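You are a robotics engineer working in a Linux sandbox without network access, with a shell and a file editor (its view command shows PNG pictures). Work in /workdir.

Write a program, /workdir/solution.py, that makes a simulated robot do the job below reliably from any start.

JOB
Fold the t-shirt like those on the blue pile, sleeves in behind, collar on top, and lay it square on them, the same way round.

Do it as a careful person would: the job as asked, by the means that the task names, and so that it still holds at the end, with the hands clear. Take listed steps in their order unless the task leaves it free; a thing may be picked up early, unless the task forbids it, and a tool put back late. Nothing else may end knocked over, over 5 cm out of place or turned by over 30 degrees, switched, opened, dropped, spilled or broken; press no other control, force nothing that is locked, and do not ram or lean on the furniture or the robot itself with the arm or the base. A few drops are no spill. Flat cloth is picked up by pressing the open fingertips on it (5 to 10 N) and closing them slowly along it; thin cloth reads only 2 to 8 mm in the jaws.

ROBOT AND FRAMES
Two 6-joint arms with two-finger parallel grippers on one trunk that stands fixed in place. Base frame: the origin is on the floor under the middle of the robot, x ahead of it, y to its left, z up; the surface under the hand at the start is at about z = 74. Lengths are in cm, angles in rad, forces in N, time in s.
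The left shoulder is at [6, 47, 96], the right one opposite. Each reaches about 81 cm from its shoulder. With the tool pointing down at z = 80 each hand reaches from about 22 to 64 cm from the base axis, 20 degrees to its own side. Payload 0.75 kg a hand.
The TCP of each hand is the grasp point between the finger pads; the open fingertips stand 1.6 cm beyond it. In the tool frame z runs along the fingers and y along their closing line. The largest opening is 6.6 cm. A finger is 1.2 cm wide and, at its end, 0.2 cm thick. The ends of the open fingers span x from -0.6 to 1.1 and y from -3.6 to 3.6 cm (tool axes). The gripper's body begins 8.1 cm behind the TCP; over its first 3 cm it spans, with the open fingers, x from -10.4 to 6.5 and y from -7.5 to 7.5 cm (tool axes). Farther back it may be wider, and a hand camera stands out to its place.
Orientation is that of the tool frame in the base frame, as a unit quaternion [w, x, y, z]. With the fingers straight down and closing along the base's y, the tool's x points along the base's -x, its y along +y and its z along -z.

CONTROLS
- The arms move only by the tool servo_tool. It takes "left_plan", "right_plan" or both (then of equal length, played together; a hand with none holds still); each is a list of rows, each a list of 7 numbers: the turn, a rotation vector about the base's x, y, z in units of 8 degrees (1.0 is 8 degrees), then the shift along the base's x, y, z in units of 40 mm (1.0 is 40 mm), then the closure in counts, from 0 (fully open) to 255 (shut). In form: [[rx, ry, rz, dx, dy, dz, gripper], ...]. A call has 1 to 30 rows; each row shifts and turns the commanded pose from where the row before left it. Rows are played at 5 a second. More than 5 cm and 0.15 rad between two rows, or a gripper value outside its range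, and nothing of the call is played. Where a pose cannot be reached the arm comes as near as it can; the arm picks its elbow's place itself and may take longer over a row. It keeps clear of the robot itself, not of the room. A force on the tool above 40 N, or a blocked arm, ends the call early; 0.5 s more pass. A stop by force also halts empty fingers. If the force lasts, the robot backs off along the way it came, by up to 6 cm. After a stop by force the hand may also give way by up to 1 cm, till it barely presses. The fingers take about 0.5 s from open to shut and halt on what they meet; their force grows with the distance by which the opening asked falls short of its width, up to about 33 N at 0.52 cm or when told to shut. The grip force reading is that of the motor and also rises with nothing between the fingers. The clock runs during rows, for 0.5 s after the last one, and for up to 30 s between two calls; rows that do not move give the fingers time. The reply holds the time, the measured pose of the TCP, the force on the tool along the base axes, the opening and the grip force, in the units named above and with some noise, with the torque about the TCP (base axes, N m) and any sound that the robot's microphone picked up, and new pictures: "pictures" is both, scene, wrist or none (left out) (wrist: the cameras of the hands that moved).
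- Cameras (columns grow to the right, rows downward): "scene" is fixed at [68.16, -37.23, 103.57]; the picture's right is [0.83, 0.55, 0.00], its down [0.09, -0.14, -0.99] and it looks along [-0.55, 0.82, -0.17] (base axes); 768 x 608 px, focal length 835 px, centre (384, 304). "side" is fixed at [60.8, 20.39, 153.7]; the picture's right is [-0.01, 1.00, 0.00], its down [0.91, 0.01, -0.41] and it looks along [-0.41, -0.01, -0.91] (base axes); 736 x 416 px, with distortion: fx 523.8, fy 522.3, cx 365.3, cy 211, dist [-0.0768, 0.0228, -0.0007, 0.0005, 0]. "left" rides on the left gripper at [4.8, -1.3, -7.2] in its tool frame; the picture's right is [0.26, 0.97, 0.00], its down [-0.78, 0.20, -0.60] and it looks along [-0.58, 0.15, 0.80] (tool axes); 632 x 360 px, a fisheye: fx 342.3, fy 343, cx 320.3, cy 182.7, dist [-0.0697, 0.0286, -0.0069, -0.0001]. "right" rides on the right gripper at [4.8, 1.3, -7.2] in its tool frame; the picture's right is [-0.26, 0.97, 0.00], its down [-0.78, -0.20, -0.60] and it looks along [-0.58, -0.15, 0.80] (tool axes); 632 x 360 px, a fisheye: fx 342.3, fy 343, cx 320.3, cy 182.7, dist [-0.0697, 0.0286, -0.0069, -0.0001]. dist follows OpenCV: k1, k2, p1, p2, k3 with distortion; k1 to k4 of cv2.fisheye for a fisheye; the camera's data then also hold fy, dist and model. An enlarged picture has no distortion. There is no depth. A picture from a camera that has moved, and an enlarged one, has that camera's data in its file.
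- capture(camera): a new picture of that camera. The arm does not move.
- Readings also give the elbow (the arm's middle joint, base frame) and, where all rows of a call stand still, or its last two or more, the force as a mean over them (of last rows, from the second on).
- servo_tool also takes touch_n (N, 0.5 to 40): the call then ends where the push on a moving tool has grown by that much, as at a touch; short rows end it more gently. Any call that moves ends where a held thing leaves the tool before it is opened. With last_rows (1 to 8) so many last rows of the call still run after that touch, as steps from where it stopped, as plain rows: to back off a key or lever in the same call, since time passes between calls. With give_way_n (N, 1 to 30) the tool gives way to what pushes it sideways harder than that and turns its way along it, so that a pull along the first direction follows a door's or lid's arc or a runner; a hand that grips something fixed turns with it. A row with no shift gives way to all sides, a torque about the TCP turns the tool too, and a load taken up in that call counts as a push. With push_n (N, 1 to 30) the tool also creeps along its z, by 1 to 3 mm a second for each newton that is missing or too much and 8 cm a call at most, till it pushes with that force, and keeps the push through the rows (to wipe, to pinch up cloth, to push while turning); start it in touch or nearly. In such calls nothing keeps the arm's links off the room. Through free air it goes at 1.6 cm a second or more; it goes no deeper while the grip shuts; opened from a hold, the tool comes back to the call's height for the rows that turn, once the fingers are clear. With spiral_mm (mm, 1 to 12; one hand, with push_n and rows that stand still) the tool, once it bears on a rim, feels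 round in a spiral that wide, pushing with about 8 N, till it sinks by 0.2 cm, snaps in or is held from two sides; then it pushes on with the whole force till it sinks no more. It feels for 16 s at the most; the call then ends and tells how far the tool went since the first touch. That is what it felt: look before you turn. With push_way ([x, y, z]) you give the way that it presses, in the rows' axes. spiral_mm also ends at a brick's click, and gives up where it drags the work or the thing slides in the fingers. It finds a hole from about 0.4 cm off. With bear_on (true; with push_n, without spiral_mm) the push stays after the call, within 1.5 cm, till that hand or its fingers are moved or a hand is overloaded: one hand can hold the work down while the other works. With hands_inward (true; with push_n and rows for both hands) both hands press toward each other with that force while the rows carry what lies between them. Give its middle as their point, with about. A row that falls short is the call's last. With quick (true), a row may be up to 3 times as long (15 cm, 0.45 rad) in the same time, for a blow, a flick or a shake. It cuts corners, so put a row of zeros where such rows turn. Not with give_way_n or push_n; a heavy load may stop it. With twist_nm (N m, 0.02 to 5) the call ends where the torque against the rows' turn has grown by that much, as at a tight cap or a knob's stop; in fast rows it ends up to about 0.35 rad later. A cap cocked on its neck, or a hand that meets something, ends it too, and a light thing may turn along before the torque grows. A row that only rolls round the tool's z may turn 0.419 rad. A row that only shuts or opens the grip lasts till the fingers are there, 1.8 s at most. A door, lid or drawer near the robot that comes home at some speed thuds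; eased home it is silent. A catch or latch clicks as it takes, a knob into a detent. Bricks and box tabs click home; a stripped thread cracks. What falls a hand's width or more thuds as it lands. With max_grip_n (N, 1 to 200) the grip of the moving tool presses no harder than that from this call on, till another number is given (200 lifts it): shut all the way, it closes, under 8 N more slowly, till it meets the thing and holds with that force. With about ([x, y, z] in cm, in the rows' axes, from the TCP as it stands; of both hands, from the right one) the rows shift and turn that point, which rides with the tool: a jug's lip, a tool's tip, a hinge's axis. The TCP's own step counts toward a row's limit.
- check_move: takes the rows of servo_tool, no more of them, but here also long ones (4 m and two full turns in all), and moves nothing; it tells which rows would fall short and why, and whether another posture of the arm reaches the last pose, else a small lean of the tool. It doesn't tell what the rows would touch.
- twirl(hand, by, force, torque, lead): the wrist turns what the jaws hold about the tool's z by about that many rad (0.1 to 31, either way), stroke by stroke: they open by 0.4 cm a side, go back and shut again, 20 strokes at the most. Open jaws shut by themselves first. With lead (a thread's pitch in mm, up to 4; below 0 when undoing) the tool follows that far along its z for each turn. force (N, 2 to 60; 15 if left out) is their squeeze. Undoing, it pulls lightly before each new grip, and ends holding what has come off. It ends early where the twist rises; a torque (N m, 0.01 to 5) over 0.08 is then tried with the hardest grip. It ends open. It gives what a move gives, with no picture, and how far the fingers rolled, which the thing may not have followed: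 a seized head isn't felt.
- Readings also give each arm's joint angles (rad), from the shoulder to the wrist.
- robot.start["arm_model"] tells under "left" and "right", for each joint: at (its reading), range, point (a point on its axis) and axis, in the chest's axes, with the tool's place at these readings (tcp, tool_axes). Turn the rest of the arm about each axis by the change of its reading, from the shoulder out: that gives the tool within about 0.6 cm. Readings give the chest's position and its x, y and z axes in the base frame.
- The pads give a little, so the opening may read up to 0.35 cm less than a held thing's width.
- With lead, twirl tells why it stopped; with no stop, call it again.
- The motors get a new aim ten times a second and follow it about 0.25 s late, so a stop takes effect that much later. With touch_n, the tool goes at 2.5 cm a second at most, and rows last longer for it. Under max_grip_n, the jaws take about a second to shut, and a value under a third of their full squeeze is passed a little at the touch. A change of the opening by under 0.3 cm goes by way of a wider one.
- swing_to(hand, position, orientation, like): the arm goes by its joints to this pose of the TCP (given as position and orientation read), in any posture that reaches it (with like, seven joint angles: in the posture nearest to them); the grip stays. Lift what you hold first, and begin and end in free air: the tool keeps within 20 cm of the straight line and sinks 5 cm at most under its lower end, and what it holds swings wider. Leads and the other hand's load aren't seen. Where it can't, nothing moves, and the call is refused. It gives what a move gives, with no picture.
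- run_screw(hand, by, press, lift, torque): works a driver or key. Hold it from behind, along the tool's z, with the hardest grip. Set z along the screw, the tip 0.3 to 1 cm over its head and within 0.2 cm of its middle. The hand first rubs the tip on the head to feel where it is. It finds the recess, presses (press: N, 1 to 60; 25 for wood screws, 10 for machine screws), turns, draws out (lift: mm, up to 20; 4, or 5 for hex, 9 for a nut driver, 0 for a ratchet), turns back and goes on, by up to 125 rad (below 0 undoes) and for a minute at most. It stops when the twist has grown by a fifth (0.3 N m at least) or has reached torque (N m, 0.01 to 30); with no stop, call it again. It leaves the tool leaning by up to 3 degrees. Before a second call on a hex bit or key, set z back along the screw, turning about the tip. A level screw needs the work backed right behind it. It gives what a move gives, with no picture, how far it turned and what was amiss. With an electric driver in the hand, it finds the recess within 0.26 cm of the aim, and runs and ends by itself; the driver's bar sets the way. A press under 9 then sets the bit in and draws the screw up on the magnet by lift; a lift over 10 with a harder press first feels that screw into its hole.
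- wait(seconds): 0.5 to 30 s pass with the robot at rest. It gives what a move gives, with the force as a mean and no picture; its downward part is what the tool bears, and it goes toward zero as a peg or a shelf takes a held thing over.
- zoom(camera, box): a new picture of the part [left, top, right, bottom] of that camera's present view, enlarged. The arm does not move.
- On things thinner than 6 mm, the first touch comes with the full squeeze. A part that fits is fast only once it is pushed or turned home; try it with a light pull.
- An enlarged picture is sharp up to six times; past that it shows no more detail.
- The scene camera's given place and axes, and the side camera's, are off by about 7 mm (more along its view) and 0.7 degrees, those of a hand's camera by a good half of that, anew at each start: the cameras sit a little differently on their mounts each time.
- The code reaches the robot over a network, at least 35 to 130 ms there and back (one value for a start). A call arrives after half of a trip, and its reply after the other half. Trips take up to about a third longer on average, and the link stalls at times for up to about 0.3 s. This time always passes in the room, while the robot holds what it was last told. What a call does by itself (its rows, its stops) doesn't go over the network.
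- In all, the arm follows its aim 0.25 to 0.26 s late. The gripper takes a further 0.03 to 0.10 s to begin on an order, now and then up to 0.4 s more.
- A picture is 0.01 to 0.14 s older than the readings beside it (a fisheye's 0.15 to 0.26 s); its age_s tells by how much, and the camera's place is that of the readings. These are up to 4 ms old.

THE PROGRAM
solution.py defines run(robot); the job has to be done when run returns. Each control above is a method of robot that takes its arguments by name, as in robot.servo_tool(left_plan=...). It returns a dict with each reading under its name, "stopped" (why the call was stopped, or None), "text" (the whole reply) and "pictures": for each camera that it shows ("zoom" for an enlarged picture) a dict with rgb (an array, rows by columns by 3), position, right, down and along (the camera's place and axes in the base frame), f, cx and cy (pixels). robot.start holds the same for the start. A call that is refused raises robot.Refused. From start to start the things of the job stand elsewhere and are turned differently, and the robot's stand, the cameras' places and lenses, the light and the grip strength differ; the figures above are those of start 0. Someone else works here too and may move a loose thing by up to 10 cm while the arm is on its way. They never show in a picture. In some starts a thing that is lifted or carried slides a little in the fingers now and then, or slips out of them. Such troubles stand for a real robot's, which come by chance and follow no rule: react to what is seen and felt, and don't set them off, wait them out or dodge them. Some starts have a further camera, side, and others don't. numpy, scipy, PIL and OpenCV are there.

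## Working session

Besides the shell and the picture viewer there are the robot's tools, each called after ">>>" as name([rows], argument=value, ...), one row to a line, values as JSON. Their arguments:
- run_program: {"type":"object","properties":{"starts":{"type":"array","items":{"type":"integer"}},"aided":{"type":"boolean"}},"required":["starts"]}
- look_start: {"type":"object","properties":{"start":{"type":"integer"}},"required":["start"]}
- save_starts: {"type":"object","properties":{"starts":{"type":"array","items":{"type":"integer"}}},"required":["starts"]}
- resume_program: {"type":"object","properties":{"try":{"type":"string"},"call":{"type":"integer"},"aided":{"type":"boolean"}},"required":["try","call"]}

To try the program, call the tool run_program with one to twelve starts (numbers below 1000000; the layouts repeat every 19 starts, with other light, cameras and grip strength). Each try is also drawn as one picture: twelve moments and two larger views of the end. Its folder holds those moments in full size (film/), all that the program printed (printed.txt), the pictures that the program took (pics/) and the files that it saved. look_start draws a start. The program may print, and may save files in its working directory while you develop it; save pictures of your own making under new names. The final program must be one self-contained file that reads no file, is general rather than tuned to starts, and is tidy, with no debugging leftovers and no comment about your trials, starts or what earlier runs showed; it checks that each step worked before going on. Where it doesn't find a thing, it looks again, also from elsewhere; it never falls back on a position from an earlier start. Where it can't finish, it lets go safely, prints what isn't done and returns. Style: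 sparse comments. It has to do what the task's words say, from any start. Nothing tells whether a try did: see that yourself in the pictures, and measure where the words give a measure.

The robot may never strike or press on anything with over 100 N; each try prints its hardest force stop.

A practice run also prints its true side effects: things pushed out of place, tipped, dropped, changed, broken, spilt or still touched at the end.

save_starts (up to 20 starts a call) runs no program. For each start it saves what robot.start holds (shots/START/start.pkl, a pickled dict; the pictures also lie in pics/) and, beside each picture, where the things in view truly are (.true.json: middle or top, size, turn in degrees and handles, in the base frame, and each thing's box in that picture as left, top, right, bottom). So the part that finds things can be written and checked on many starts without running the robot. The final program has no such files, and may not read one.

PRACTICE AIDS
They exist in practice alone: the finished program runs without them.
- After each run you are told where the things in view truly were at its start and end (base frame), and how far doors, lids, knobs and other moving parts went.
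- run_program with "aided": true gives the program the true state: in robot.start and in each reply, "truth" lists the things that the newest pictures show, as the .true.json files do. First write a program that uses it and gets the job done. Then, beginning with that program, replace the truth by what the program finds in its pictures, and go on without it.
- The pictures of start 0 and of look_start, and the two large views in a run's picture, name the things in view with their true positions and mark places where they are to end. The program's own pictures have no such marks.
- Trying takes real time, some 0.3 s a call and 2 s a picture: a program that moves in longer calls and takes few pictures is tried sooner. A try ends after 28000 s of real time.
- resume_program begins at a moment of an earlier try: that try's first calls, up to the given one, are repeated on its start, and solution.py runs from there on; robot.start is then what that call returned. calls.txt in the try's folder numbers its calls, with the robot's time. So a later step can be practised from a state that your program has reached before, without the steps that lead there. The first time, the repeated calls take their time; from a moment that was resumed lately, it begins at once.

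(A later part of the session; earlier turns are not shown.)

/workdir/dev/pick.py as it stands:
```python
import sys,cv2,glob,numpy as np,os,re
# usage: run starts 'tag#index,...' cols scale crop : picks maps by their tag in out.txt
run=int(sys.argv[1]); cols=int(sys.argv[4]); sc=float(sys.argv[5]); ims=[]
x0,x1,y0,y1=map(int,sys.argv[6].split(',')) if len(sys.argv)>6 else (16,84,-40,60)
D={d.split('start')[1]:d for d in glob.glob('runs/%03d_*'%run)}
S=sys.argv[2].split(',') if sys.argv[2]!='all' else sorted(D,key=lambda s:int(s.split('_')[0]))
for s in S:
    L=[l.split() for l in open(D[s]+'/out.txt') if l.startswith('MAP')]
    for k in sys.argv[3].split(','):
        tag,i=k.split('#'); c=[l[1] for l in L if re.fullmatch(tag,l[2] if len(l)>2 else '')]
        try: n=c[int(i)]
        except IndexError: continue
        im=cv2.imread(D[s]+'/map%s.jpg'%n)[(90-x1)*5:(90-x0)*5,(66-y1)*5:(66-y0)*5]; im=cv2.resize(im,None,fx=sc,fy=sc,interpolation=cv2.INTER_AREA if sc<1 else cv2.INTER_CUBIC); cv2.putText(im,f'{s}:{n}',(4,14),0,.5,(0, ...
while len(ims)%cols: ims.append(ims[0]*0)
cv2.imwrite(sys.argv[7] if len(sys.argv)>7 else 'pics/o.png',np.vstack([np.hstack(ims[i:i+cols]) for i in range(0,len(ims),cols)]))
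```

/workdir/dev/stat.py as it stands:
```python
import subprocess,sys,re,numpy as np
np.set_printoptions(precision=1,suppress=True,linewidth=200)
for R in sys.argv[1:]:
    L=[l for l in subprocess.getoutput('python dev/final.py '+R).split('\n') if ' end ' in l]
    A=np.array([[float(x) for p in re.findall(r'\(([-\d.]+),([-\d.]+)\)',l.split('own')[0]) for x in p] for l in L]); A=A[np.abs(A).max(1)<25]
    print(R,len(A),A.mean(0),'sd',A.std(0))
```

```bash
cd /workdir && cat src/e_job.py
```

```text
class Pile:
    """Where the pile is, and how the right hand slides it by pushing at its foot."""

    HEIGHT = 3.9

    def __init__(self, eye, hands, within):
        self.eye, self.hands, self.arm = eye, hands, hands.rig.arm["right"]
        seen = eye.garment(0.7, 2.5, within).squared()
        self.length, self.width = seen.length + 1, seen.width + 1
        self.middle, self.up, self.top = seen.at(0.5), seen.up, self.HEIGHT
        self.note(eye.garment(self.top, self.top, within))

    def at(self, own):
        return self.middle + own * self.up

    def own(self, at):
        return (at - self.middle) / self.up

    def ground(self, margin):
        own = self.own(GRID.cells)
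        return (np.abs(own.real) < self.length / 2 + margin) & (np.abs(own.imag) < self.width / 2 + margin)

    def top_shirt(self):
        return self.eye.garment(self.top, self.top, self.ground(10), (self.print, self.at(self.emblem), self.up / self.turn))

    def note(self, seen):
        """The pile is followed by the print of its top shirt."""
        self.print, self.emblem, self.turn = seen.print, self.own(seen.emblem), self.up / seen.up

    def follow(self):
        seen = self.top_shirt()
        self.up = seen.up * self.turn
        self.middle = seen.emblem - self.emblem * self.up

    def grow(self, shirt):
        """Takes the shirt as the top one, and tells whether it lies square."""
        self.top, self.print = self.top + 2, shirt.print
        seen = self.eye.find(self.top_shirt)
        off = abs(seen.emblem - self.at(self.emblem))
        self.note(seen)
        return off < 4.5 and abs(angle(self.turn)) < 12 and GRID.value(self.ground(3), seen.cells).mean() > 0.98

    def strokes(self, middle, up, to_middle, to_up):
        """For arrays of moves: where to push, which way, the poses passed, and how awkward that is."""
        shift, turn = to_middle - middle + 1e-6, np.angle(to_up / up) + 1e-6
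        push = unit(shift) * np.exp(-0.5j * turn) / up
        inward = 1j ** np.rint(angle(push) / 90)
        sideways, slant = np.abs(inward.imag) > 0.5, push / inward
        depth = np.where(sideways, self.width, self.length) / 2
        lever = self.length * self.width / 6.4 * 2 * np.sin(turn / 2) / abs(shift)
        offset = -(lever + depth * slant.imag) / slant.real
        room = np.where(sideways, self.length / 2 - 7 + 1.5 * np.sign(offset * inward.imag), self.width / 2 - 5.5)
        touch = inward * (1j * np.clip(offset, -room, room) - depth)
        swing = np.exp(1j * np.linspace(0, 1, 7)[:, None] * turn)
        middles, ups = middle + shift * (swing - 1) / (swing[-1] - 1), up * swing
        nearest = (middles.real - (abs(ups.real) * self.length + abs(ups.imag) * self.width) / 2)
        tips = middles + ups * (touch - 2 * inward)
        reach = abs(tips - self.arm.foot)
        faults = (abs(angle(slant)) / 4 - 4, abs(offset) - room, 27 - tips.real.min(0), 25 - reach[0], (30 - reach.min(0)) / 8,
                  np.minimum(21, nearest[[0, -1]].min(0)) - nearest.min(0))
        return touch, inward, middles, ups, 10 + abs(shift) + 10 * abs(turn) + 8 * np.maximum(faults, 0).sum(0)

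    def stroke(self, middle, up):
        """The one push that leads there, or the first of the best two."""
        rng = np.random.default_rng(0)
        stops = np.r_[middle, (middle + self.middle) / 2 + rng.normal(0, 7, (8000, 2)) @ [1, 1j]]
        turns = np.r_[up, self.up * way(rng.normal(angle(up / self.up) / 2, 20, 8000))]
        touch, inward, middles, ups, cost = self.strokes(self.middle, self.up, stops, turns)
        faults = np.maximum([43 - stops.real, 4 - abs(stops - self.middle)], 0).sum(0)
        cost[1:] += (self.strokes(stops, turns, middle, up)[-1] + 8 * faults)[1:]
        touch, inward, middles, ups = (a[..., cost.argmin()] for a in (touch, inward, middles, ups))

        def at(n, back=0.0):
            return self.arm.leaning(middles[n] + ups[n] * (touch - back * inward), 0, angle(ups[n]) + 90 * abs(inward.imag),
                                    OPEN, -ups[n] * inward, least=-15)

        path = [at(n) for n in range(len(ups))]
        self.hands.glide("right", [at(0, 3.5)] + path)
        reached = np.argmin([abs(flat(q - self.hands.rig.goal["right"])) for q in path])
        self.middle, self.up = middles[reached], ups[reached]
        self.hands.nudge(["right"], -3 * inward * self.up, 1.5)
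        self.hands.rise(["right"])

    def slide(self, middle, up, slack):
        for pushes in itertools.count():
            if max(abs(self.middle - middle), abs(angle(up / self.up)) / 3) < max(slack, pushes / 2):
                return
            if pushes == 8:
                raise Trouble("the pile does not slide as it is pushed")
            self.stroke(middle, up)
            with contextlib.suppress(Trouble):
                self.eye.find(self.follow, "right", self.at(patch(-18 - 12j, 6 + 12j)), self.top)


class Job:
    """The shirt is hung from its shoulders and draped on the table, which folds it across. It is then hung from
    the line of one side fold and draped on the pile, which puts both sides and the sleeves behind. For that, the
    pile is slid to where both hands reach it, and back afterwards.
    """

    NECK, LAY = 48.3 - 13j, 31 + 5j
    DOCK, DOCK_UP = 48 - 24.5j, way(-62)
    SIDE = {"left": -1j, "right": 1j}
    SHOULDER, SHOULDER_IN, SHOULDER_BITE, SIDE_BITE = 11.8, 2.2, 4.5, 6.0

    def __init__(self, robot):
        self.rig = Rig(robot)
        self.eye, self.hands = Eye(self.rig), Hands(self.rig)
        self.flat = self.pile = self.home = None

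    def find_things(self):
        self.flat = self.eye.garment(0.5, 0.5)
        own = self.flat.own(GRID.cells)
        self.pile = Pile(self.eye, self.hands, np.any([dot(own, d) > self.flat.extent(d) for d in 1j ** np.arange(4)], 0))

    def shirt(self, emblem, up, high=0.5):
        return self.eye.garment(0.5, high, ~self.pile.ground(1), (self.flat.print, emblem, up))

    def survey(self, emblem, up, high=0.5):
        def read():
            self.pile.follow()
            return self.shirt(emblem, up, high)

        return self.eye.find(read)

    def look_at_shoulder(self, shirt, hand, moved=0j):
        side = self.SIDE[hand]

        def read():
            seen = self.shirt(shirt.emblem + moved, shirt.up)
            edge = np.array([seen.collar(side), seen.shoulder(side, self.SHOULDER)])
            if not GRID.value(seen.top.seen, seen.at(edge + 1)).all():
                raise Trouble("a shoulder is not to be seen")
            return seen

        return self.eye.find(read, hand, shirt.at(patch(-10 - 9 * side, 27 + 22 * side)) + moved)

    def open_sleeve(self, shirt, tip, height):
        """The left hand turns the near sleeve off the chest, about the line on which it is folded."""
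        arm = self.rig.arm["left"]
        q = arm.level(shirt.at(tip), height, angle(1j * shirt.up), 4.5)
        self.hands.approach({"left": q}, 4)
        self.hands.settle({"left": q})
        self.hands.shut(["left"])
        if self.hands.held("left") > 0.08:
            hinge = shirt.rim(tip.real + 2, -1j)
            spread = hinge + np.conj(tip - hinge) * unit(shirt.rim(tip.real + 13, -1j) - hinge) ** 2
            arc = [(shirt.at(tip + share * (spread - tip)), z) for share, z in ((0.1, 9), (0.35, 17), (0.65, 18), (1.06, 14))]
            end = shirt.at(spread + 2)
            arc.append((complex(max(end.real, 22.5), end.imag), 9))
            self.rig.go({"left": [arm.leaning(at, z, q[3]) for at, z in arc]}, step=3)
        self.hands.nudge(["left"], up=1, opening=3, least=2)
        self.hands.rise(["left"])

    def bare_shoulder(self, shirt, moved):
        shirt = self.look_at_shoulder(shirt, "left", moved)
        for height in (1.6, 1.1, 0.7):
            tip = shirt.flap_tip(-1j)
            if tip is None or (shirt.collar(-1j) - shirt.shoulder(-1j, self.SHOULDER + 1)).real < 10:
                break
            self.open_sleeve(shirt, tip, height)
            shirt = self.look_at_shoulder(shirt, "left")
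        return shirt

    def take(self, shirt, hand):
        side = self.SIDE[hand]
        edge = shirt.shoulder(side, self.SHOULDER)
        if (shirt.collar(side) - edge).real > 9:
            edge = shirt.shoulder(side, self.SHOULDER - 2)
        if (shirt.collar(side) - edge).real > 9:
            raise Trouble("a shoulder does not lie open")
        q = self.hands.on_cloth(hand, shirt.at(edge - self.SHOULDER_IN), angle(-shirt.up) + 15 * side.imag, self.SHOULDER_BITE)
        self.hands.pinch({hand: q}, 7, 0.18, {hand: -0.4 * shirt.up})
        return flat(self.rig.goal[hand])

    def take_shoulders(self, shirt):
        """The first hand draws the shirt to where the second has room and reach."""
        if shirt.at(20).real < self.NECK.real - 1:
            shirt = self.look_at_shoulder(shirt, "right")
            self.take(shirt, "right")
            shift = self.NECK - shirt.at(20)
            moved = self.hands.drag("right", complex(shift.real, min(shift.imag, shift.real / 2)))
            self.take(self.bare_shoulder(shirt, moved), "left")
        else:
            near = self.take(self.bare_shoulder(shirt, 0), "left")
            moved = self.hands.drag("left", complex(min(24.5 - near.real, 0), min(self.NECK.imag - near.imag, 0)), 6)
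            self.take(self.look_at_shoulder(shirt, "right", moved), "right")

    def draw_in(self):
        """Finds the shirt anew and drags it by its chest to where both shoulders are within reach."""
        shirt = self.survey(self.flat.emblem, self.flat.up)
        shift = self.NECK - shirt.at(20)
        if abs(shift) < 4:
            return shirt
        at = shirt.emblem + 15 * unit(shift)
        hand = min(HANDS, key=lambda h: abs(at - self.rig.arm[h].foot))
        q = self.hands.on_cloth(hand, at, angle(at - self.rig.arm[hand].foot), self.SHOULDER_BITE)
        self.hands.pinch({hand: q}, 7, 0.18, {hand: 0j})
        moved = self.hands.drag(hand, 0.8 * shift)
        self.hands.let_go()
        return self.survey(shirt.emblem + moved, shirt.up)

    def fold_across(self):
        grip = self.flat.shoulder(1j, self.SHOULDER - 3) + 3 * (1j - 0.45) - self.SHOULDER_IN
        below = self.pile.length / 2 + self.pile.emblem.real + 1.4
        top, drop = grip.real + below, grip.real + self.flat.extent(-1)
        hold = Hold(self.rig, 2 * grip.imag - self.SHOULDER_BITE)
        middle, heading, *_ = hold.station
        self.hands.carry(hold, [(middle - 2 + 4j, heading, 18, 0)])
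        hold.span += 3.8
        hold.twist = dict.fromkeys(HANDS, -90)
        end = self.LAY + 0.5j * hold.span
        hem = end + 2 * top - drop - 1.2j
        # The hem is brushed over the table, sideways and then forward, so that its corners spread.
        brush = [(37 + 6j, 110, drop + 5, -2), (34 + 10j, 100, drop - 2, -2), (hem - 6.5, 90, drop - 2, -2)]
        self.hands.carry(hold, [(42 + 4j, 135, 46, 0)] + brush + [(hem - 6.5, 90, drop + 6, -2)], pause=6)
        self.hands.carry(hold, [(hem - 6, 90, drop, -1), (hem + 15.5, 92, drop - 6.5, -1), (end + top + 1.5, 90, top + 0.5, -1)], step=3)
        self.hands.carry(hold, [(end + top - 2, 90, top - 1, 0), (end + 4, 90, 5, 0), (end, 90, 0.8, 0)], step=3.5)
        self.hands.nudge(HANDS, -0.5, 1, opening=self.SHOULDER_BITE, least=3)
        self.hands.rise(HANDS)
        return end + grip.real

    def look_at_half(self, emblem):
        shirt = self.survey(emblem, -1, 1.0).halved()
        if abs(shirt.below + self.flat.extent(1) - self.pile.length) > 5:
            raise Trouble("the fold across did not come out right")
        return shirt

    def take_side(self, shirt):
        """Pinches all layers on the line of a side fold: by the fold across, and just inside the hidden hem."""
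        line = 0.5j * self.pile.width
        fold = shirt.rim(line, -1)
        places = {"left": fold + 2.3 + 0.2j,
                  "right": line - 0.4j + min(self.flat.extent(-1) + 2 * fold.real - 2.5, shirt.rim(line, 1).real - 4)}
        along = angle(-shirt.up)
        poses = {"left": self.hands.on_cloth("left", shirt.at(places["left"]), along - 180, self.SIDE_BITE, 0.4),
                 "right": self.hands.on_cloth("right", shirt.at(places["right"]), along, self.SIDE_BITE, 0.4, 20)}
        stepped = self.hands.pinch(poses, 13, 0.45, {"left": 0.8 * shirt.up, "right": -2 * shirt.up})
        return [(places[h] + stepped[h] / shirt.up).real for h in HANDS]

    def fold_sides(self, shirt):
        pile = self.pile
        left, right = self.take_side(shirt)
        ahead = (left + right + shirt.below - self.flat.extent(1)) / 2 + 0.4
        half = pile.width / 2
        landing = half - self.SIDE_BITE / 2 + 1.3

        def over(*places):
            return [(pile.at(ahead + own), angle(-pile.up), pile.top + height, 0) for own, height in places]

        hold = Hold(self.rig, right - left + 2.5, 18)
        middle, heading, *_ = hold.station
        self.hands.carry(hold, [(middle + 2j, heading, 12, 0)])
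        hold.twist["left"] -= 10
        self.hands.carry(hold, [(middle + 3j, heading, 30, 0), (44 + 4j, 50, 48, 0), (46, 80, 50, 0)]
                         + over((1j * (half + 6), 2 * half + 10)), pause=3)
        self.hands.carry(hold, over((-0.8, 2 * half + 5), (-0.8 - 1j * (half + 11), 2 * half - 3)), step=3.5)
        hold.twist["left"] += 10
        self.hands.carry(hold, over((-1j * (half - 1), 2 * half - 1), (1j * (landing - 3), 5), (1j * landing, 1.5)), step=3.5)
        self.hands.nudge(HANDS, 1j * pile.up, opening=2.5, least=3)
        self.hands.rise(HANDS, 4j * pile.up)

    def pat(self):
        """Presses the side fold that was draped, which stands highest."""
        pile, across = self.pile, 1j * self.pile.up
        spots = [pile.arm.leaning(pile.at(along - 1j * (pile.width / 2 - 4)), pile.top + 0.5, angle(across), OPEN, across, -20)
                 for along in (7, -3, -13)]
        self.hands.approach({"right": spots[0]}, 8)
        self.rig.move({"right": [shifted(q, up=up) for q in spots for up in (8, 0, 0, 8)]}, step=3)
        self.hands.rise(["right"])

    def fold(self):
        self.eye.learn()
        try:
            self.find_things()
        except Trouble:
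            self.eye.find(self.find_things)
        try:
            self.take_shoulders(self.flat)
        except Trouble:
            self.hands.let_go()
            self.take_shoulders(self.draw_in())
        shirt = self.look_at_half(self.fold_across())
        self.home = self.pile.middle, self.pile.up
        self.pile.slide(self.DOCK, self.DOCK_UP, 2.5)
        self.fold_sides(self.look_at_half(shirt.emblem))
        self.pat()
        if not self.pile.grow(self.flat):
            raise Trouble("it does not lie square")

    def put_pile_back(self):
        if self.home:
            self.pile.slide(*self.home, 2)


def run(robot):
    job = Job(robot)
    for step, aim in ((job.fold, "folding the shirt onto the pile"), (job.put_pile_back, "putting the pile back")):
        try:
            step()
        except (Trouble, robot.Refused) as trouble:
            print(f"Not done: {aim}; {trouble}.")
            with contextlib.suppress(Trouble, robot.Refused):
                job.hands.let_go()
```

```bash
cd /workdir && ls old old/r17 && diff old/r17/e_job.py src/e_job.py | head -200; cat old/r17/var.py 2>/dev/null; cat dev/var.py; cat dev/build.sh; cat dev/ev.sh
```

```text
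old:
c_shape_A.py
d_hands_A.py
e_job_A.py
r11
r12
r13
r14
r15
r16
r17
r21

old/r17:
a_core.py
b_eye.py
c_shape.py
d_hands.py
e_job.py
var.py
9c9
<         self.eye, self.hands = eye, hands
---
>         self.eye, self.hands, self.arm = eye, hands, hands.rig.arm["right"]
51c51
<         depth = np.where(sideways, self.width, self.length - 4 * (inward.real < 0)) / 2
---
>         depth = np.where(sideways, self.width, self.length) / 2
59c59,61
<         faults = (abs(angle(slant)) / 4 - 4, abs(offset) - room, 27 - (middles + ups * (touch - 2 * inward)).real.min(0),
---
>         tips = middles + ups * (touch - 2 * inward)
>         reach = abs(tips - self.arm.foot)
>         faults = (abs(angle(slant)) / 4 - 4, abs(offset) - room, 27 - tips.real.min(0), 25 - reach[0], (30 - reach.min(0)) / 8,
69c71,72
<         cost[1:] += self.strokes(stops, turns, middle, up)[-1][1:] + 8 * np.maximum(43 - stops[1:].real, 0)
---
>         faults = np.maximum([43 - stops.real, 4 - abs(stops - self.middle)], 0).sum(0)
>         cost[1:] += (self.strokes(stops, turns, middle, up)[-1] + 8 * faults)[1:]
71d73
<         rig = self.hands.rig
73,81c75,81
<         def at(n, back):
<             return rig.arm["right"].leaning(middles[n] + ups[n] * (touch - back * inward), 0.5,
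<                                             angle(ups[n]) + 90 * abs(inward.imag), OPEN, -ups[n] * inward, least=-15)
< 
<         self.hands.approach({"right": at(0, 3.5)}, 3)
<         path = [at(n, 0.6) for n in range(len(ups))]
<         with contextlib.suppress(Trouble):
<             rig.go({"right": [at(0, 3.5)] + path}, step=2)
<         reached = np.linalg.norm((path - rig.goal["right"])[:, :2], axis=1).argmin()
---
>         def at(n, back=0.0):
>             return self.arm.leaning(middles[n] + ups[n] * (touch - back * inward), 0, angle(ups[n]) + 90 * abs(inward.imag),
>                                     OPEN, -ups[n] * inward, least=-15)
> 
>         path = [at(n) for n in range(len(ups))]
>         self.hands.glide("right", [at(0, 3.5)] + path)
>         reached = np.argmin([abs(flat(q - self.hands.rig.goal["right"])) for q in path])
83c83
<         self.hands.nudge(["right"], -3 * inward * self.up)
---
>         self.hands.nudge(["right"], -3 * inward * self.up, 1.5)
88c88
<             if abs(self.middle - middle) < slack and abs(angle(up / self.up)) < 3 * slack:
---
>             if max(abs(self.middle - middle), abs(angle(up / self.up)) / 3) < max(slack, pushes / 2):
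90c90
<             if pushes == 6:
---
>             if pushes == 8:
106c106
<     SHOULDER, SHOULDER_IN, SHOULDER_BITE, SIDE_BITE = 11.8, 2.2, 3.5, 6.0
---
>     SHOULDER, SHOULDER_IN, SHOULDER_BITE, SIDE_BITE = 11.8, 2.2, 4.5, 6.0
188c188
<             moved = self.hands.drag("left", complex(min(V["dx"] - near.real, 0), min(self.NECK.imag - near.imag, 0)), V["dz"])
---
>             moved = self.hands.drag("left", complex(min(24.5 - near.real, 0), min(self.NECK.imag - near.imag, 0)), 6)
207c207
<         below = self.pile.length / 2 + self.pile.emblem.real + 0.4
---
>         below = self.pile.length / 2 + self.pile.emblem.real + 1.4
212,213c212,213
<         hold.span += V["stretch"]
<         hold.twist = {"left": -90 - V["tw"], "right": -90 + V["tw"]}
---
>         hold.span += 3.8
>         hold.twist = dict.fromkeys(HANDS, -90)
215c215
<         hem = end + 2 * top - drop
---
>         hem = end + 2 * top - drop - 1.2j
218,219c218,219
<         self.hands.carry(hold, [(42 + 4j, 135, 46, 0)] + brush * V["brush"] + [(hem - 6.5, 90, drop + 6, -2)], pause=6)
<         self.hands.carry(hold, [(hem - 6, 90, drop, -1), (hem + V["drag"], 92, drop - 6.5, -1), (end + top + 1.5, 90, top + 0.5, -1)], step=3)
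---
>         self.hands.carry(hold, [(42 + 4j, 135, 46, 0)] + brush + [(hem - 6.5, 90, drop + 6, -2)], pause=6)
>         self.hands.carry(hold, [(hem - 6, 90, drop, -1), (hem + 15.5, 92, drop - 6.5, -1), (end + top + 1.5, 90, top + 0.5, -1)], step=3)
235,236c235,236
<         places = {"left": fold + V["f_in"] + 0.2j,
<                   "right": line - 0.4j + min(self.flat.extent(-1) + 2 * fold.real - V["h_in"], shirt.rim(line, 1).real - 4)}
---
>         places = {"left": fold + 2.3 + 0.2j,
>                   "right": line - 0.4j + min(self.flat.extent(-1) + 2 * fold.real - 2.5, shirt.rim(line, 1).real - 4)}
253c253
<         hold = Hold(self.rig, right - left + V["stretch2"], 18)
---
>         hold = Hold(self.rig, right - left + 2.5, 18)
256c256
<         hold.twist["left"] += V["curl"]
---
>         hold.twist["left"] -= 10
259,261c259,261
<         self.hands.carry(hold, over((-0.8, 2 * half + 5), (-0.8 - 1j * (half + V["d_l"]), 2 * half + V["d_h"])), step=3.5)
<         hold.twist["left"] -= V["curl"]
<         self.hands.carry(hold, over((-1j * (half + V["r_l"]), 2 * half + V["r_h"]), (1j * (landing - 3), 5), (1j * landing, 1.5)), step=3.5)
---
>         self.hands.carry(hold, over((-0.8, 2 * half + 5), (-0.8 - 1j * (half + 11), 2 * half - 3)), step=3.5)
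>         hold.twist["left"] += 10
>         self.hands.carry(hold, over((-1j * (half - 1), 2 * half - 1), (1j * (landing - 3), 5), (1j * landing, 1.5)), step=3.5)
267,269c267,269
<         pile, arm = self.pile, self.rig.arm["right"]
<         spots = [arm.leaning(pile.at(along - 1j * (pile.width / 2 - inside)), pile.top + V["pat_z"], angle(1j * pile.up), OPEN,
<                              1j * pile.up, least=V["pat_lean"]) for along, inside in [(7, 4), (-3, 4), (-13, 4)] + V["pat2"] * [(-12, 8.5), (-2, 8.5)]]
---
>         pile, across = self.pile, 1j * self.pile.up
>         spots = [pile.arm.leaning(pile.at(along - 1j * (pile.width / 2 - 4)), pile.top + 0.5, angle(across), OPEN, across, -20)
>                  for along in (7, -3, -13)]


V=dict(stretch=3.8,tw=0,brush=1,drag=15.5,f_in=2.3,h_in=2.5,stretch2=2.5,curl=-10,pat_in=4,pat_z=.5,pat_lean=-20,d_l=11,d_h=-3,r_l=-1,r_h=-1,dx=24.5,dz=6,pat2=0,bite=3.5)
VARIANTS={
0:dict(bite=4.5),
1:dict(pat2=1),
2:dict(bite=4.5,pat2=1),
3:dict(),
5:dict(bite=4.5),
6:dict(bite=4.5,pat2=1),
8:dict(),
9:dict(pat2=1),
13:dict(bite=4.5,pat2=1),
15:dict(bite=4.5),
16:dict(pat2=1),
18:dict(),
}


V=dict()
VARIANTS={}
cd /workdir; cat src/a_core.py src/b_eye.py src/c_shape.py src/d_hands.py src/e_job.py > solution.py
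[ "$1" = final ] || cat dev/var.py dev/rec.py $1 >> solution.py
cd /workdir; R=$(printf %03d $1); date
python dev/final.py $1 | grep end | sed 's/ own.* P0/ P0/'
for d in runs/${R}_*; do echo "${d#*start} $(head -1 $d/out.txt | sed 's/layout [0-9-]* //;s/ wall.*//') $(grep HALF $d/out.txt | tail -1 | sed 's/ *HALF//;s/print.*hems//') $(grep 'take_side.pinch.shut' $d/out.txt | sed 's/.* \([lr]\) p=.*op=/\1/' | tr '\n' ' ')"; grep 'TROUBLE\|STOP' $d/out.txt | cut -c1-150; done | tr -s ' '
python dev/packet.py $1; python dev/pick.py $1 all 'look_at_half.*#0' 6 1.0 18,68,-8,54 /tmp/half.png
```

```bash
cd /workdir && sh dev/ev.sh 17; python dev/stat.py 17; sh dev/ev.sh 21; python dev/stat.py 21
```

```text
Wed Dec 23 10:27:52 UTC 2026
 114  end (15.2,12.6) (-17.8,11.9) (-16.1,-16.5) (18.6,-14.1) neck (17.9,0.3) z0.2 top 3.6 P0 4.7/-6 P1 0.9/-1
 115  end (13.2,15.6) (-17.1,14.6) (-18.0,-15.7) (16.5,-13.2) neck (16.5,-0.1) z0.2 top 4.5 P0 0.4/0 P1 0.7/4
 116  end (13.1,15.9) (-18.4,13.9) (-18.3,-13.5) (15.2,-12.1) neck (15.2,-0.9) z0.2 top 4.0 P0 12.4/-35 P1 0.4/2
 117  end (13.5,14.9) (-18.0,12.5) (-16.9,-14.6) (15.6,-13.4) neck (15.8,0.2) z0.2 top 3.8 P0 6.8/-10 P1 0.1/-3
 120  end (14.2,13.4) (-17.4,13.1) (-17.4,-15.1) (16.6,-13.8) neck (16.0,0.5) z0.2 top 3.5 P0 2.1/-1 P1 1.9/2
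 122  end (13.5,14.8) (-17.8,14.7) (-20.0,-14.0) (14.3,-12.8) neck (14.5,-0.9) z0.2 top 3.7 P0 0.8/2 P1 1.0/2
 123  end (15.0,14.8) (-17.1,13.5) (-17.3,-13.4) (14.6,-14.3) neck (15.8,-0.7) z0.2 top 3.9 P0 0.4/-1 P1 0.5/1
 127  end (14.1,14.8) (-15.6,15.7) (-18.6,-13.9) (16.3,-10.6) neck (16.5,-1.1) z0.2 top 3.5 P0 1.4/3 P1 0.7/5
 130  end (13.8,15.5) (-17.9,13.9) (-18.2,-15.0) (14.3,-13.5) neck (15.3,0.6) z0.2 top 4.0 P0 1.8/4 P1 1.1/1
 132  end (15.8,13.4) (-17.0,14.2) (-16.8,-13.4) (14.7,-15.0) neck (16.3,1.7) z0.2 top 4.7 P0 1.6/-1 P1 1.2/-2
114 {'bite': 4.5} below 14.2 skew 0.4 [11.6+20.4j 14.3-24.6j] l0.75 r0.75 
 STOP stopped in row 11 (right hand): the force on the tool passed its limit at 40 N (the readings are from after the stop); the commanded pose is n
 TROUBLE slide.stroke._t ('a move was stopped: stopped in row 11 (right hand): the force on the tool passed its limit at 40 N (the readings are from
115 {'pat2': 1} below 13.8 skew -5.8 [17.2+18.2j 14. -27.3j] l0.66 r0.71 
116 {'bite': 4.5, 'pat2': 1} below 13.9 skew -1.0 [16.2+21.4j 15.3-24.2j] l0.82 r0.79 
 STOP stopped in row 22 (right hand): the force on the tool passed its limit at 40 N (the readings are from after the stop); the commanded pose is n
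 TROUBLE slide.stroke._t ('a move was stopped: stopped in row 22 (right hand): the force on the tool passed its limit at 40 N (the readings are from
117 {} below 14.1 skew -1.9 [16. +22.6j 15.9-20.3j] l0.73 r0.66 
 STOP stopped in row 8 (right hand): the force on the tool passed its limit at 40 N (the readings are from after the stop); the commanded pose is no
 TROUBLE slide.stroke._t ('a move was stopped: stopped in row 8 (right hand): the force on the tool passed its limit at 40 N (the readings are from 
 STOP stopped in row 9 (right hand): the force on the tool passed its limit at 40 N (the readings are from after the stop); the commanded pose is no
 TROUBLE slide.stroke._t ('a move was stopped: stopped in row 9 (right hand): the force on the tool passed its limit at 40 N (the readings are from 
 STOP stopped in row 1 (right hand): the force on the tool passed its limit at 40 N (the readings are from after the stop); the commanded pose is no
119 {'bite': 4.5} below 13.4 skew -3.9 [17.5+18.8j 15.2-26.4j] 
 STOP stopped in row 16 (right hand): the force on the tool passed its limit at 40 N (the readings are from after the stop); the commanded pose is n
 TROUBLE slide.stroke._t ('a move was stopped: stopped in row 16 (right hand): the force on the tool passed its limit at 40 N (the readings are from
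 TROUBLE slide._t ('the pile does not slide as it is pushed',)
120 {'bite': 4.5, 'pat2': 1} below 13.3 skew -2.0 [17.8+19.6j 15.8-26.8j] l0.75 r0.75 
 TROUBLE _t ('it does not lie square',)
122 {} below 13.8 skew -1.5 [14.8+22.5j 15.3-20.1j] l0.67 r0.7 
 STOP stopped in row 14 (right hand): the force on the tool passed its limit at 40 N (the readings are from after the stop); the commanded pose is n
 TROUBLE slide.stroke._t ('a move was stopped: stopped in row 14 (right hand): the force on the tool passed its limit at 40 N (the readings are from
 STOP stopped in row 10 (right hand): the force on the tool passed its limit at 40 N (the readings are from after the stop); the commanded pose is n
 TROUBLE slide.stroke._t ('a move was stopped: stopped in row 10 (right hand): the force on the tool passed its limit at 40 N (the readings are from
123 {'pat2': 1} below 13.6 skew -1.6 [15.8+22.2j 14.7-19.j ] l0.78 r0.66 
127 {'bite': 4.5, 'pat2': 1} below 13.9 skew -1.6 [15.8+20.7j 15.2-25.j ] l0.62 r0.62 
 STOP stopped in row 18 (right hand): the force on the tool passed its limit at 40 N (the readings are from after the stop); the commanded pose is n
 TROUBLE slide.stroke._t ('a move was stopped: stopped in row 18 (right hand): the force on the tool passed its limit at 40 N (the readings are from
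 STOP stopped in row 8 (right hand): the force on the tool passed its limit at 40 N (the readings are from after the stop); the commanded pose is no
 TROUBLE slide.stroke._t ('a move was stopped: stopped in row 8 (right hand): the force on the tool passed its limit at 40 N (the readings are from 
129 {'bite': 4.5} below 14.4 skew -2.5 [16.4+20.j 14.3-25.6j] 
 STOP stopped in row 13 (right hand): the force on the tool passed its limit at 40 N (the readings are from after the stop); the commanded pose is n
 TROUBLE slide.stroke._t ('a move was stopped: stopped in row 13 (right hand): the force on the tool passed its limit at 40 N (the readings are from
 STOP stopped in row 9 (right hand): the force on the tool passed its limit at 40 N (the readings are from after the stop); the commanded pose is no
 TROUBLE slide.stroke._t ('a move was stopped: stopped in row 9 (right hand): the force on the tool passed its limit at 40 N (the readings are from 
 STOP stopped in row 1 (right hand): the force on the tool passed its limit at 40 N (the readings are from after the stop); the commanded pose is no
 STOP stopped in row 10 (right hand): the force on the tool passed its limit at 40 N (the readings are from after the stop); the commanded pose is n
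 TROUBLE slide.stroke._t ('a move was stopped: stopped in row 10 (right hand): the force on the tool passed its limit at 40 N (the readings are from
 STOP stopped in row 11 (right hand): the force on the tool passed its limit at 40 N (the readings are from after the stop); the commanded pose is n
 TROUBLE slide.stroke._t ('a move was stopped: stopped in row 11 (right hand): the force on the tool passed its limit at 40 N (the readings are from
 TROUBLE slide._t ('the pile does not slide as it is pushed',)
130 {'pat2': 1} below 13.8 skew 0.2 [14.9+22.3j 15.3-21.4j] l0.58 r0.67 
 STOP stopped in row 22 (right hand): the force on the tool passed its limit at 40 N (the readings are from after the stop); the commanded pose is n
 TROUBLE slide.stroke._t ('a move was stopped: stopped in row 22 (right hand): the force on the tool passed its limit at 40 N (the readings are from
132 {} below 14.2 skew 0.3 [15.4+21.j 15.6-20.5j] l0.84 r0.71 
 STOP stopped in row 21 (right hand): the force on the tool passed its limit at 40 N (the readings are from after the stop); the commanded pose is n
 TROUBLE slide.stroke._t ('a move was stopped: stopped in row 21 (right hand): the force on the tool passed its limit at 40 N (the readings are from
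17 10 [ 14.1  14.6 -17.4  13.8 -17.8 -14.5  15.7 -13.3  16.   -0. ] sd [0.9 1.  0.7 1.1 1.  1.  1.3 1.2 0.9 0.8]
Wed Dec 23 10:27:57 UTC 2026
 133  end (14.4,13.0) (-19.0,13.8) (-19.6,-14.5) (15.1,-12.9) neck (12.3,-0.4) z0.5 top 3.3 P0 0.3/4 P1 1.5/4
 135  end (14.1,16.5) (-16.8,13.9) (-19.1,-14.4) (17.5,-9.5) neck (15.8,-1.6) z0.2 top 4.1 P0 1.9/3 P1 1.8/4
 137  end (15.5,14.5) (-18.9,12.3) (-19.0,-14.9) (16.7,-12.6) neck (15.3,0.3) z1.1 top 3.8 P0 0.4/2 P1 1.1/4
 140  end (15.1,14.5) (-18.4,12.4) (-17.5,-15.0) (17.3,-14.4) neck (17.3,-0.9) z0.2 top 3.4 P0 0.9/3 P1 0.7/2
 143  end (14.9,15.1) (-16.3,12.9) (-16.3,-14.6) (16.1,-14.2) neck (17.1,-0.6) z0.2 top 6.1 P0 0.3/0 P1 1.1/-1
 144  end (13.8,15.3) (-18.0,14.0) (-19.0,-13.8) (15.9,-12.8) neck (16.4,0.0) z0.2 top 4.2 P0 1.7/0 P1 1.4/-1
 145  end (16.3,13.8) (-16.9,16.4) (-20.7,-11.6) (13.8,-13.9) neck (15.9,-1.5) z0.2 top 3.9 P0 0.5/3 P1 1.0/5
 146  end (14.1,16.2) (-18.1,14.5) (-21.1,-13.4) (15.5,-11.9) neck (13.4,-1.7) z0.2 top 3.3 P0 0.9/3 P1 1.0/6
 147  end (16.1,14.1) (-17.8,15.5) (-20.5,-12.9) (14.5,-13.7) neck (15.0,-0.0) z0.2 top 3.7 P0 1.5/4 P1 0.4/6
 150  end (14.9,14.3) (-17.7,14.6) (-17.6,-13.6) (15.7,-13.2) neck (16.2,0.3) z0.2 top 3.9 P0 0.3/3 P1 1.2/6
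 155  end (14.6,15.6) (-18.9,13.6) (-18.5,-14.3) (16.5,-13.2) neck (17.0,-0.0) z0.2 top 3.5 P0 0.9/0 P1 0.1/-1
 161  end (16.0,15.3) (-16.5,17.8) (-21.2,-11.5) (13.8,-13.0) neck (16.2,-0.0) z0.2 top 3.4 P0 1.1/5 P1 1.8/5
133 None below 15.0 skew 0.4 [13.3+23.5j 12.5-22.8j] l0.78 r0.62 
135 None below 14.6 skew -0.8 [12.7+23.2j 13.3-19.8j] l0.65 r0.78 
 STOP stopped in row 1 (right hand): the force on the tool passed its limit at 40 N (the readings are from after the stop); the commanded pose is no
137 None below 15.2 skew -0.6 [10.4+12.5j 12.3-20.8j] l0.39 r0.86 l0.74 
140 None below 14.5 skew 0.1 [15.1+22.6j 14.3-23.8j] l0.76 r0.65 
143 None below 13.2 skew -1.5 [ 8. +13.7j 14.5-23.1j] l0.53 r0.76 
144 None below 14.1 skew -1.0 [14.6+21.8j 14.3-24.5j] l0.61 r0.46 
145 None below 14.2 skew -1.1 [14.2+24.7j 15.1-22.8j] l0.62 r0.78 
146 None below 15.4 skew -0.7 [13.9+22.1j 12.8-24.3j] l0.71 r0.61 
147 None below 14.7 skew -0.6 [13.3+23.3j 11.7-18.9j] l0.25 r0.76 l0.66 
150 None below 13.1 skew -2.5 [11.+19.4j 15.-21.3j] l0.74 r0.71 
155 None below 14.9 skew -3.0 [13.9+22.4j 12.3-22.3j] l0.84 r0.59 
161 None below 14.7 skew -0.5 [11.9+23.2j 14.4-21.9j] l0.66 r0.88 
 TROUBLE fold_across.carry.bar.leaning._t ('a place that is needed lies out of reach',)
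21 12 [ 15.   14.9 -17.8  14.3 -19.2 -13.7  15.7 -12.9  15.7  -0.5] sd [0.8 1.  0.9 1.5 1.5 1.1 1.2 1.2 1.4 0.7]
```

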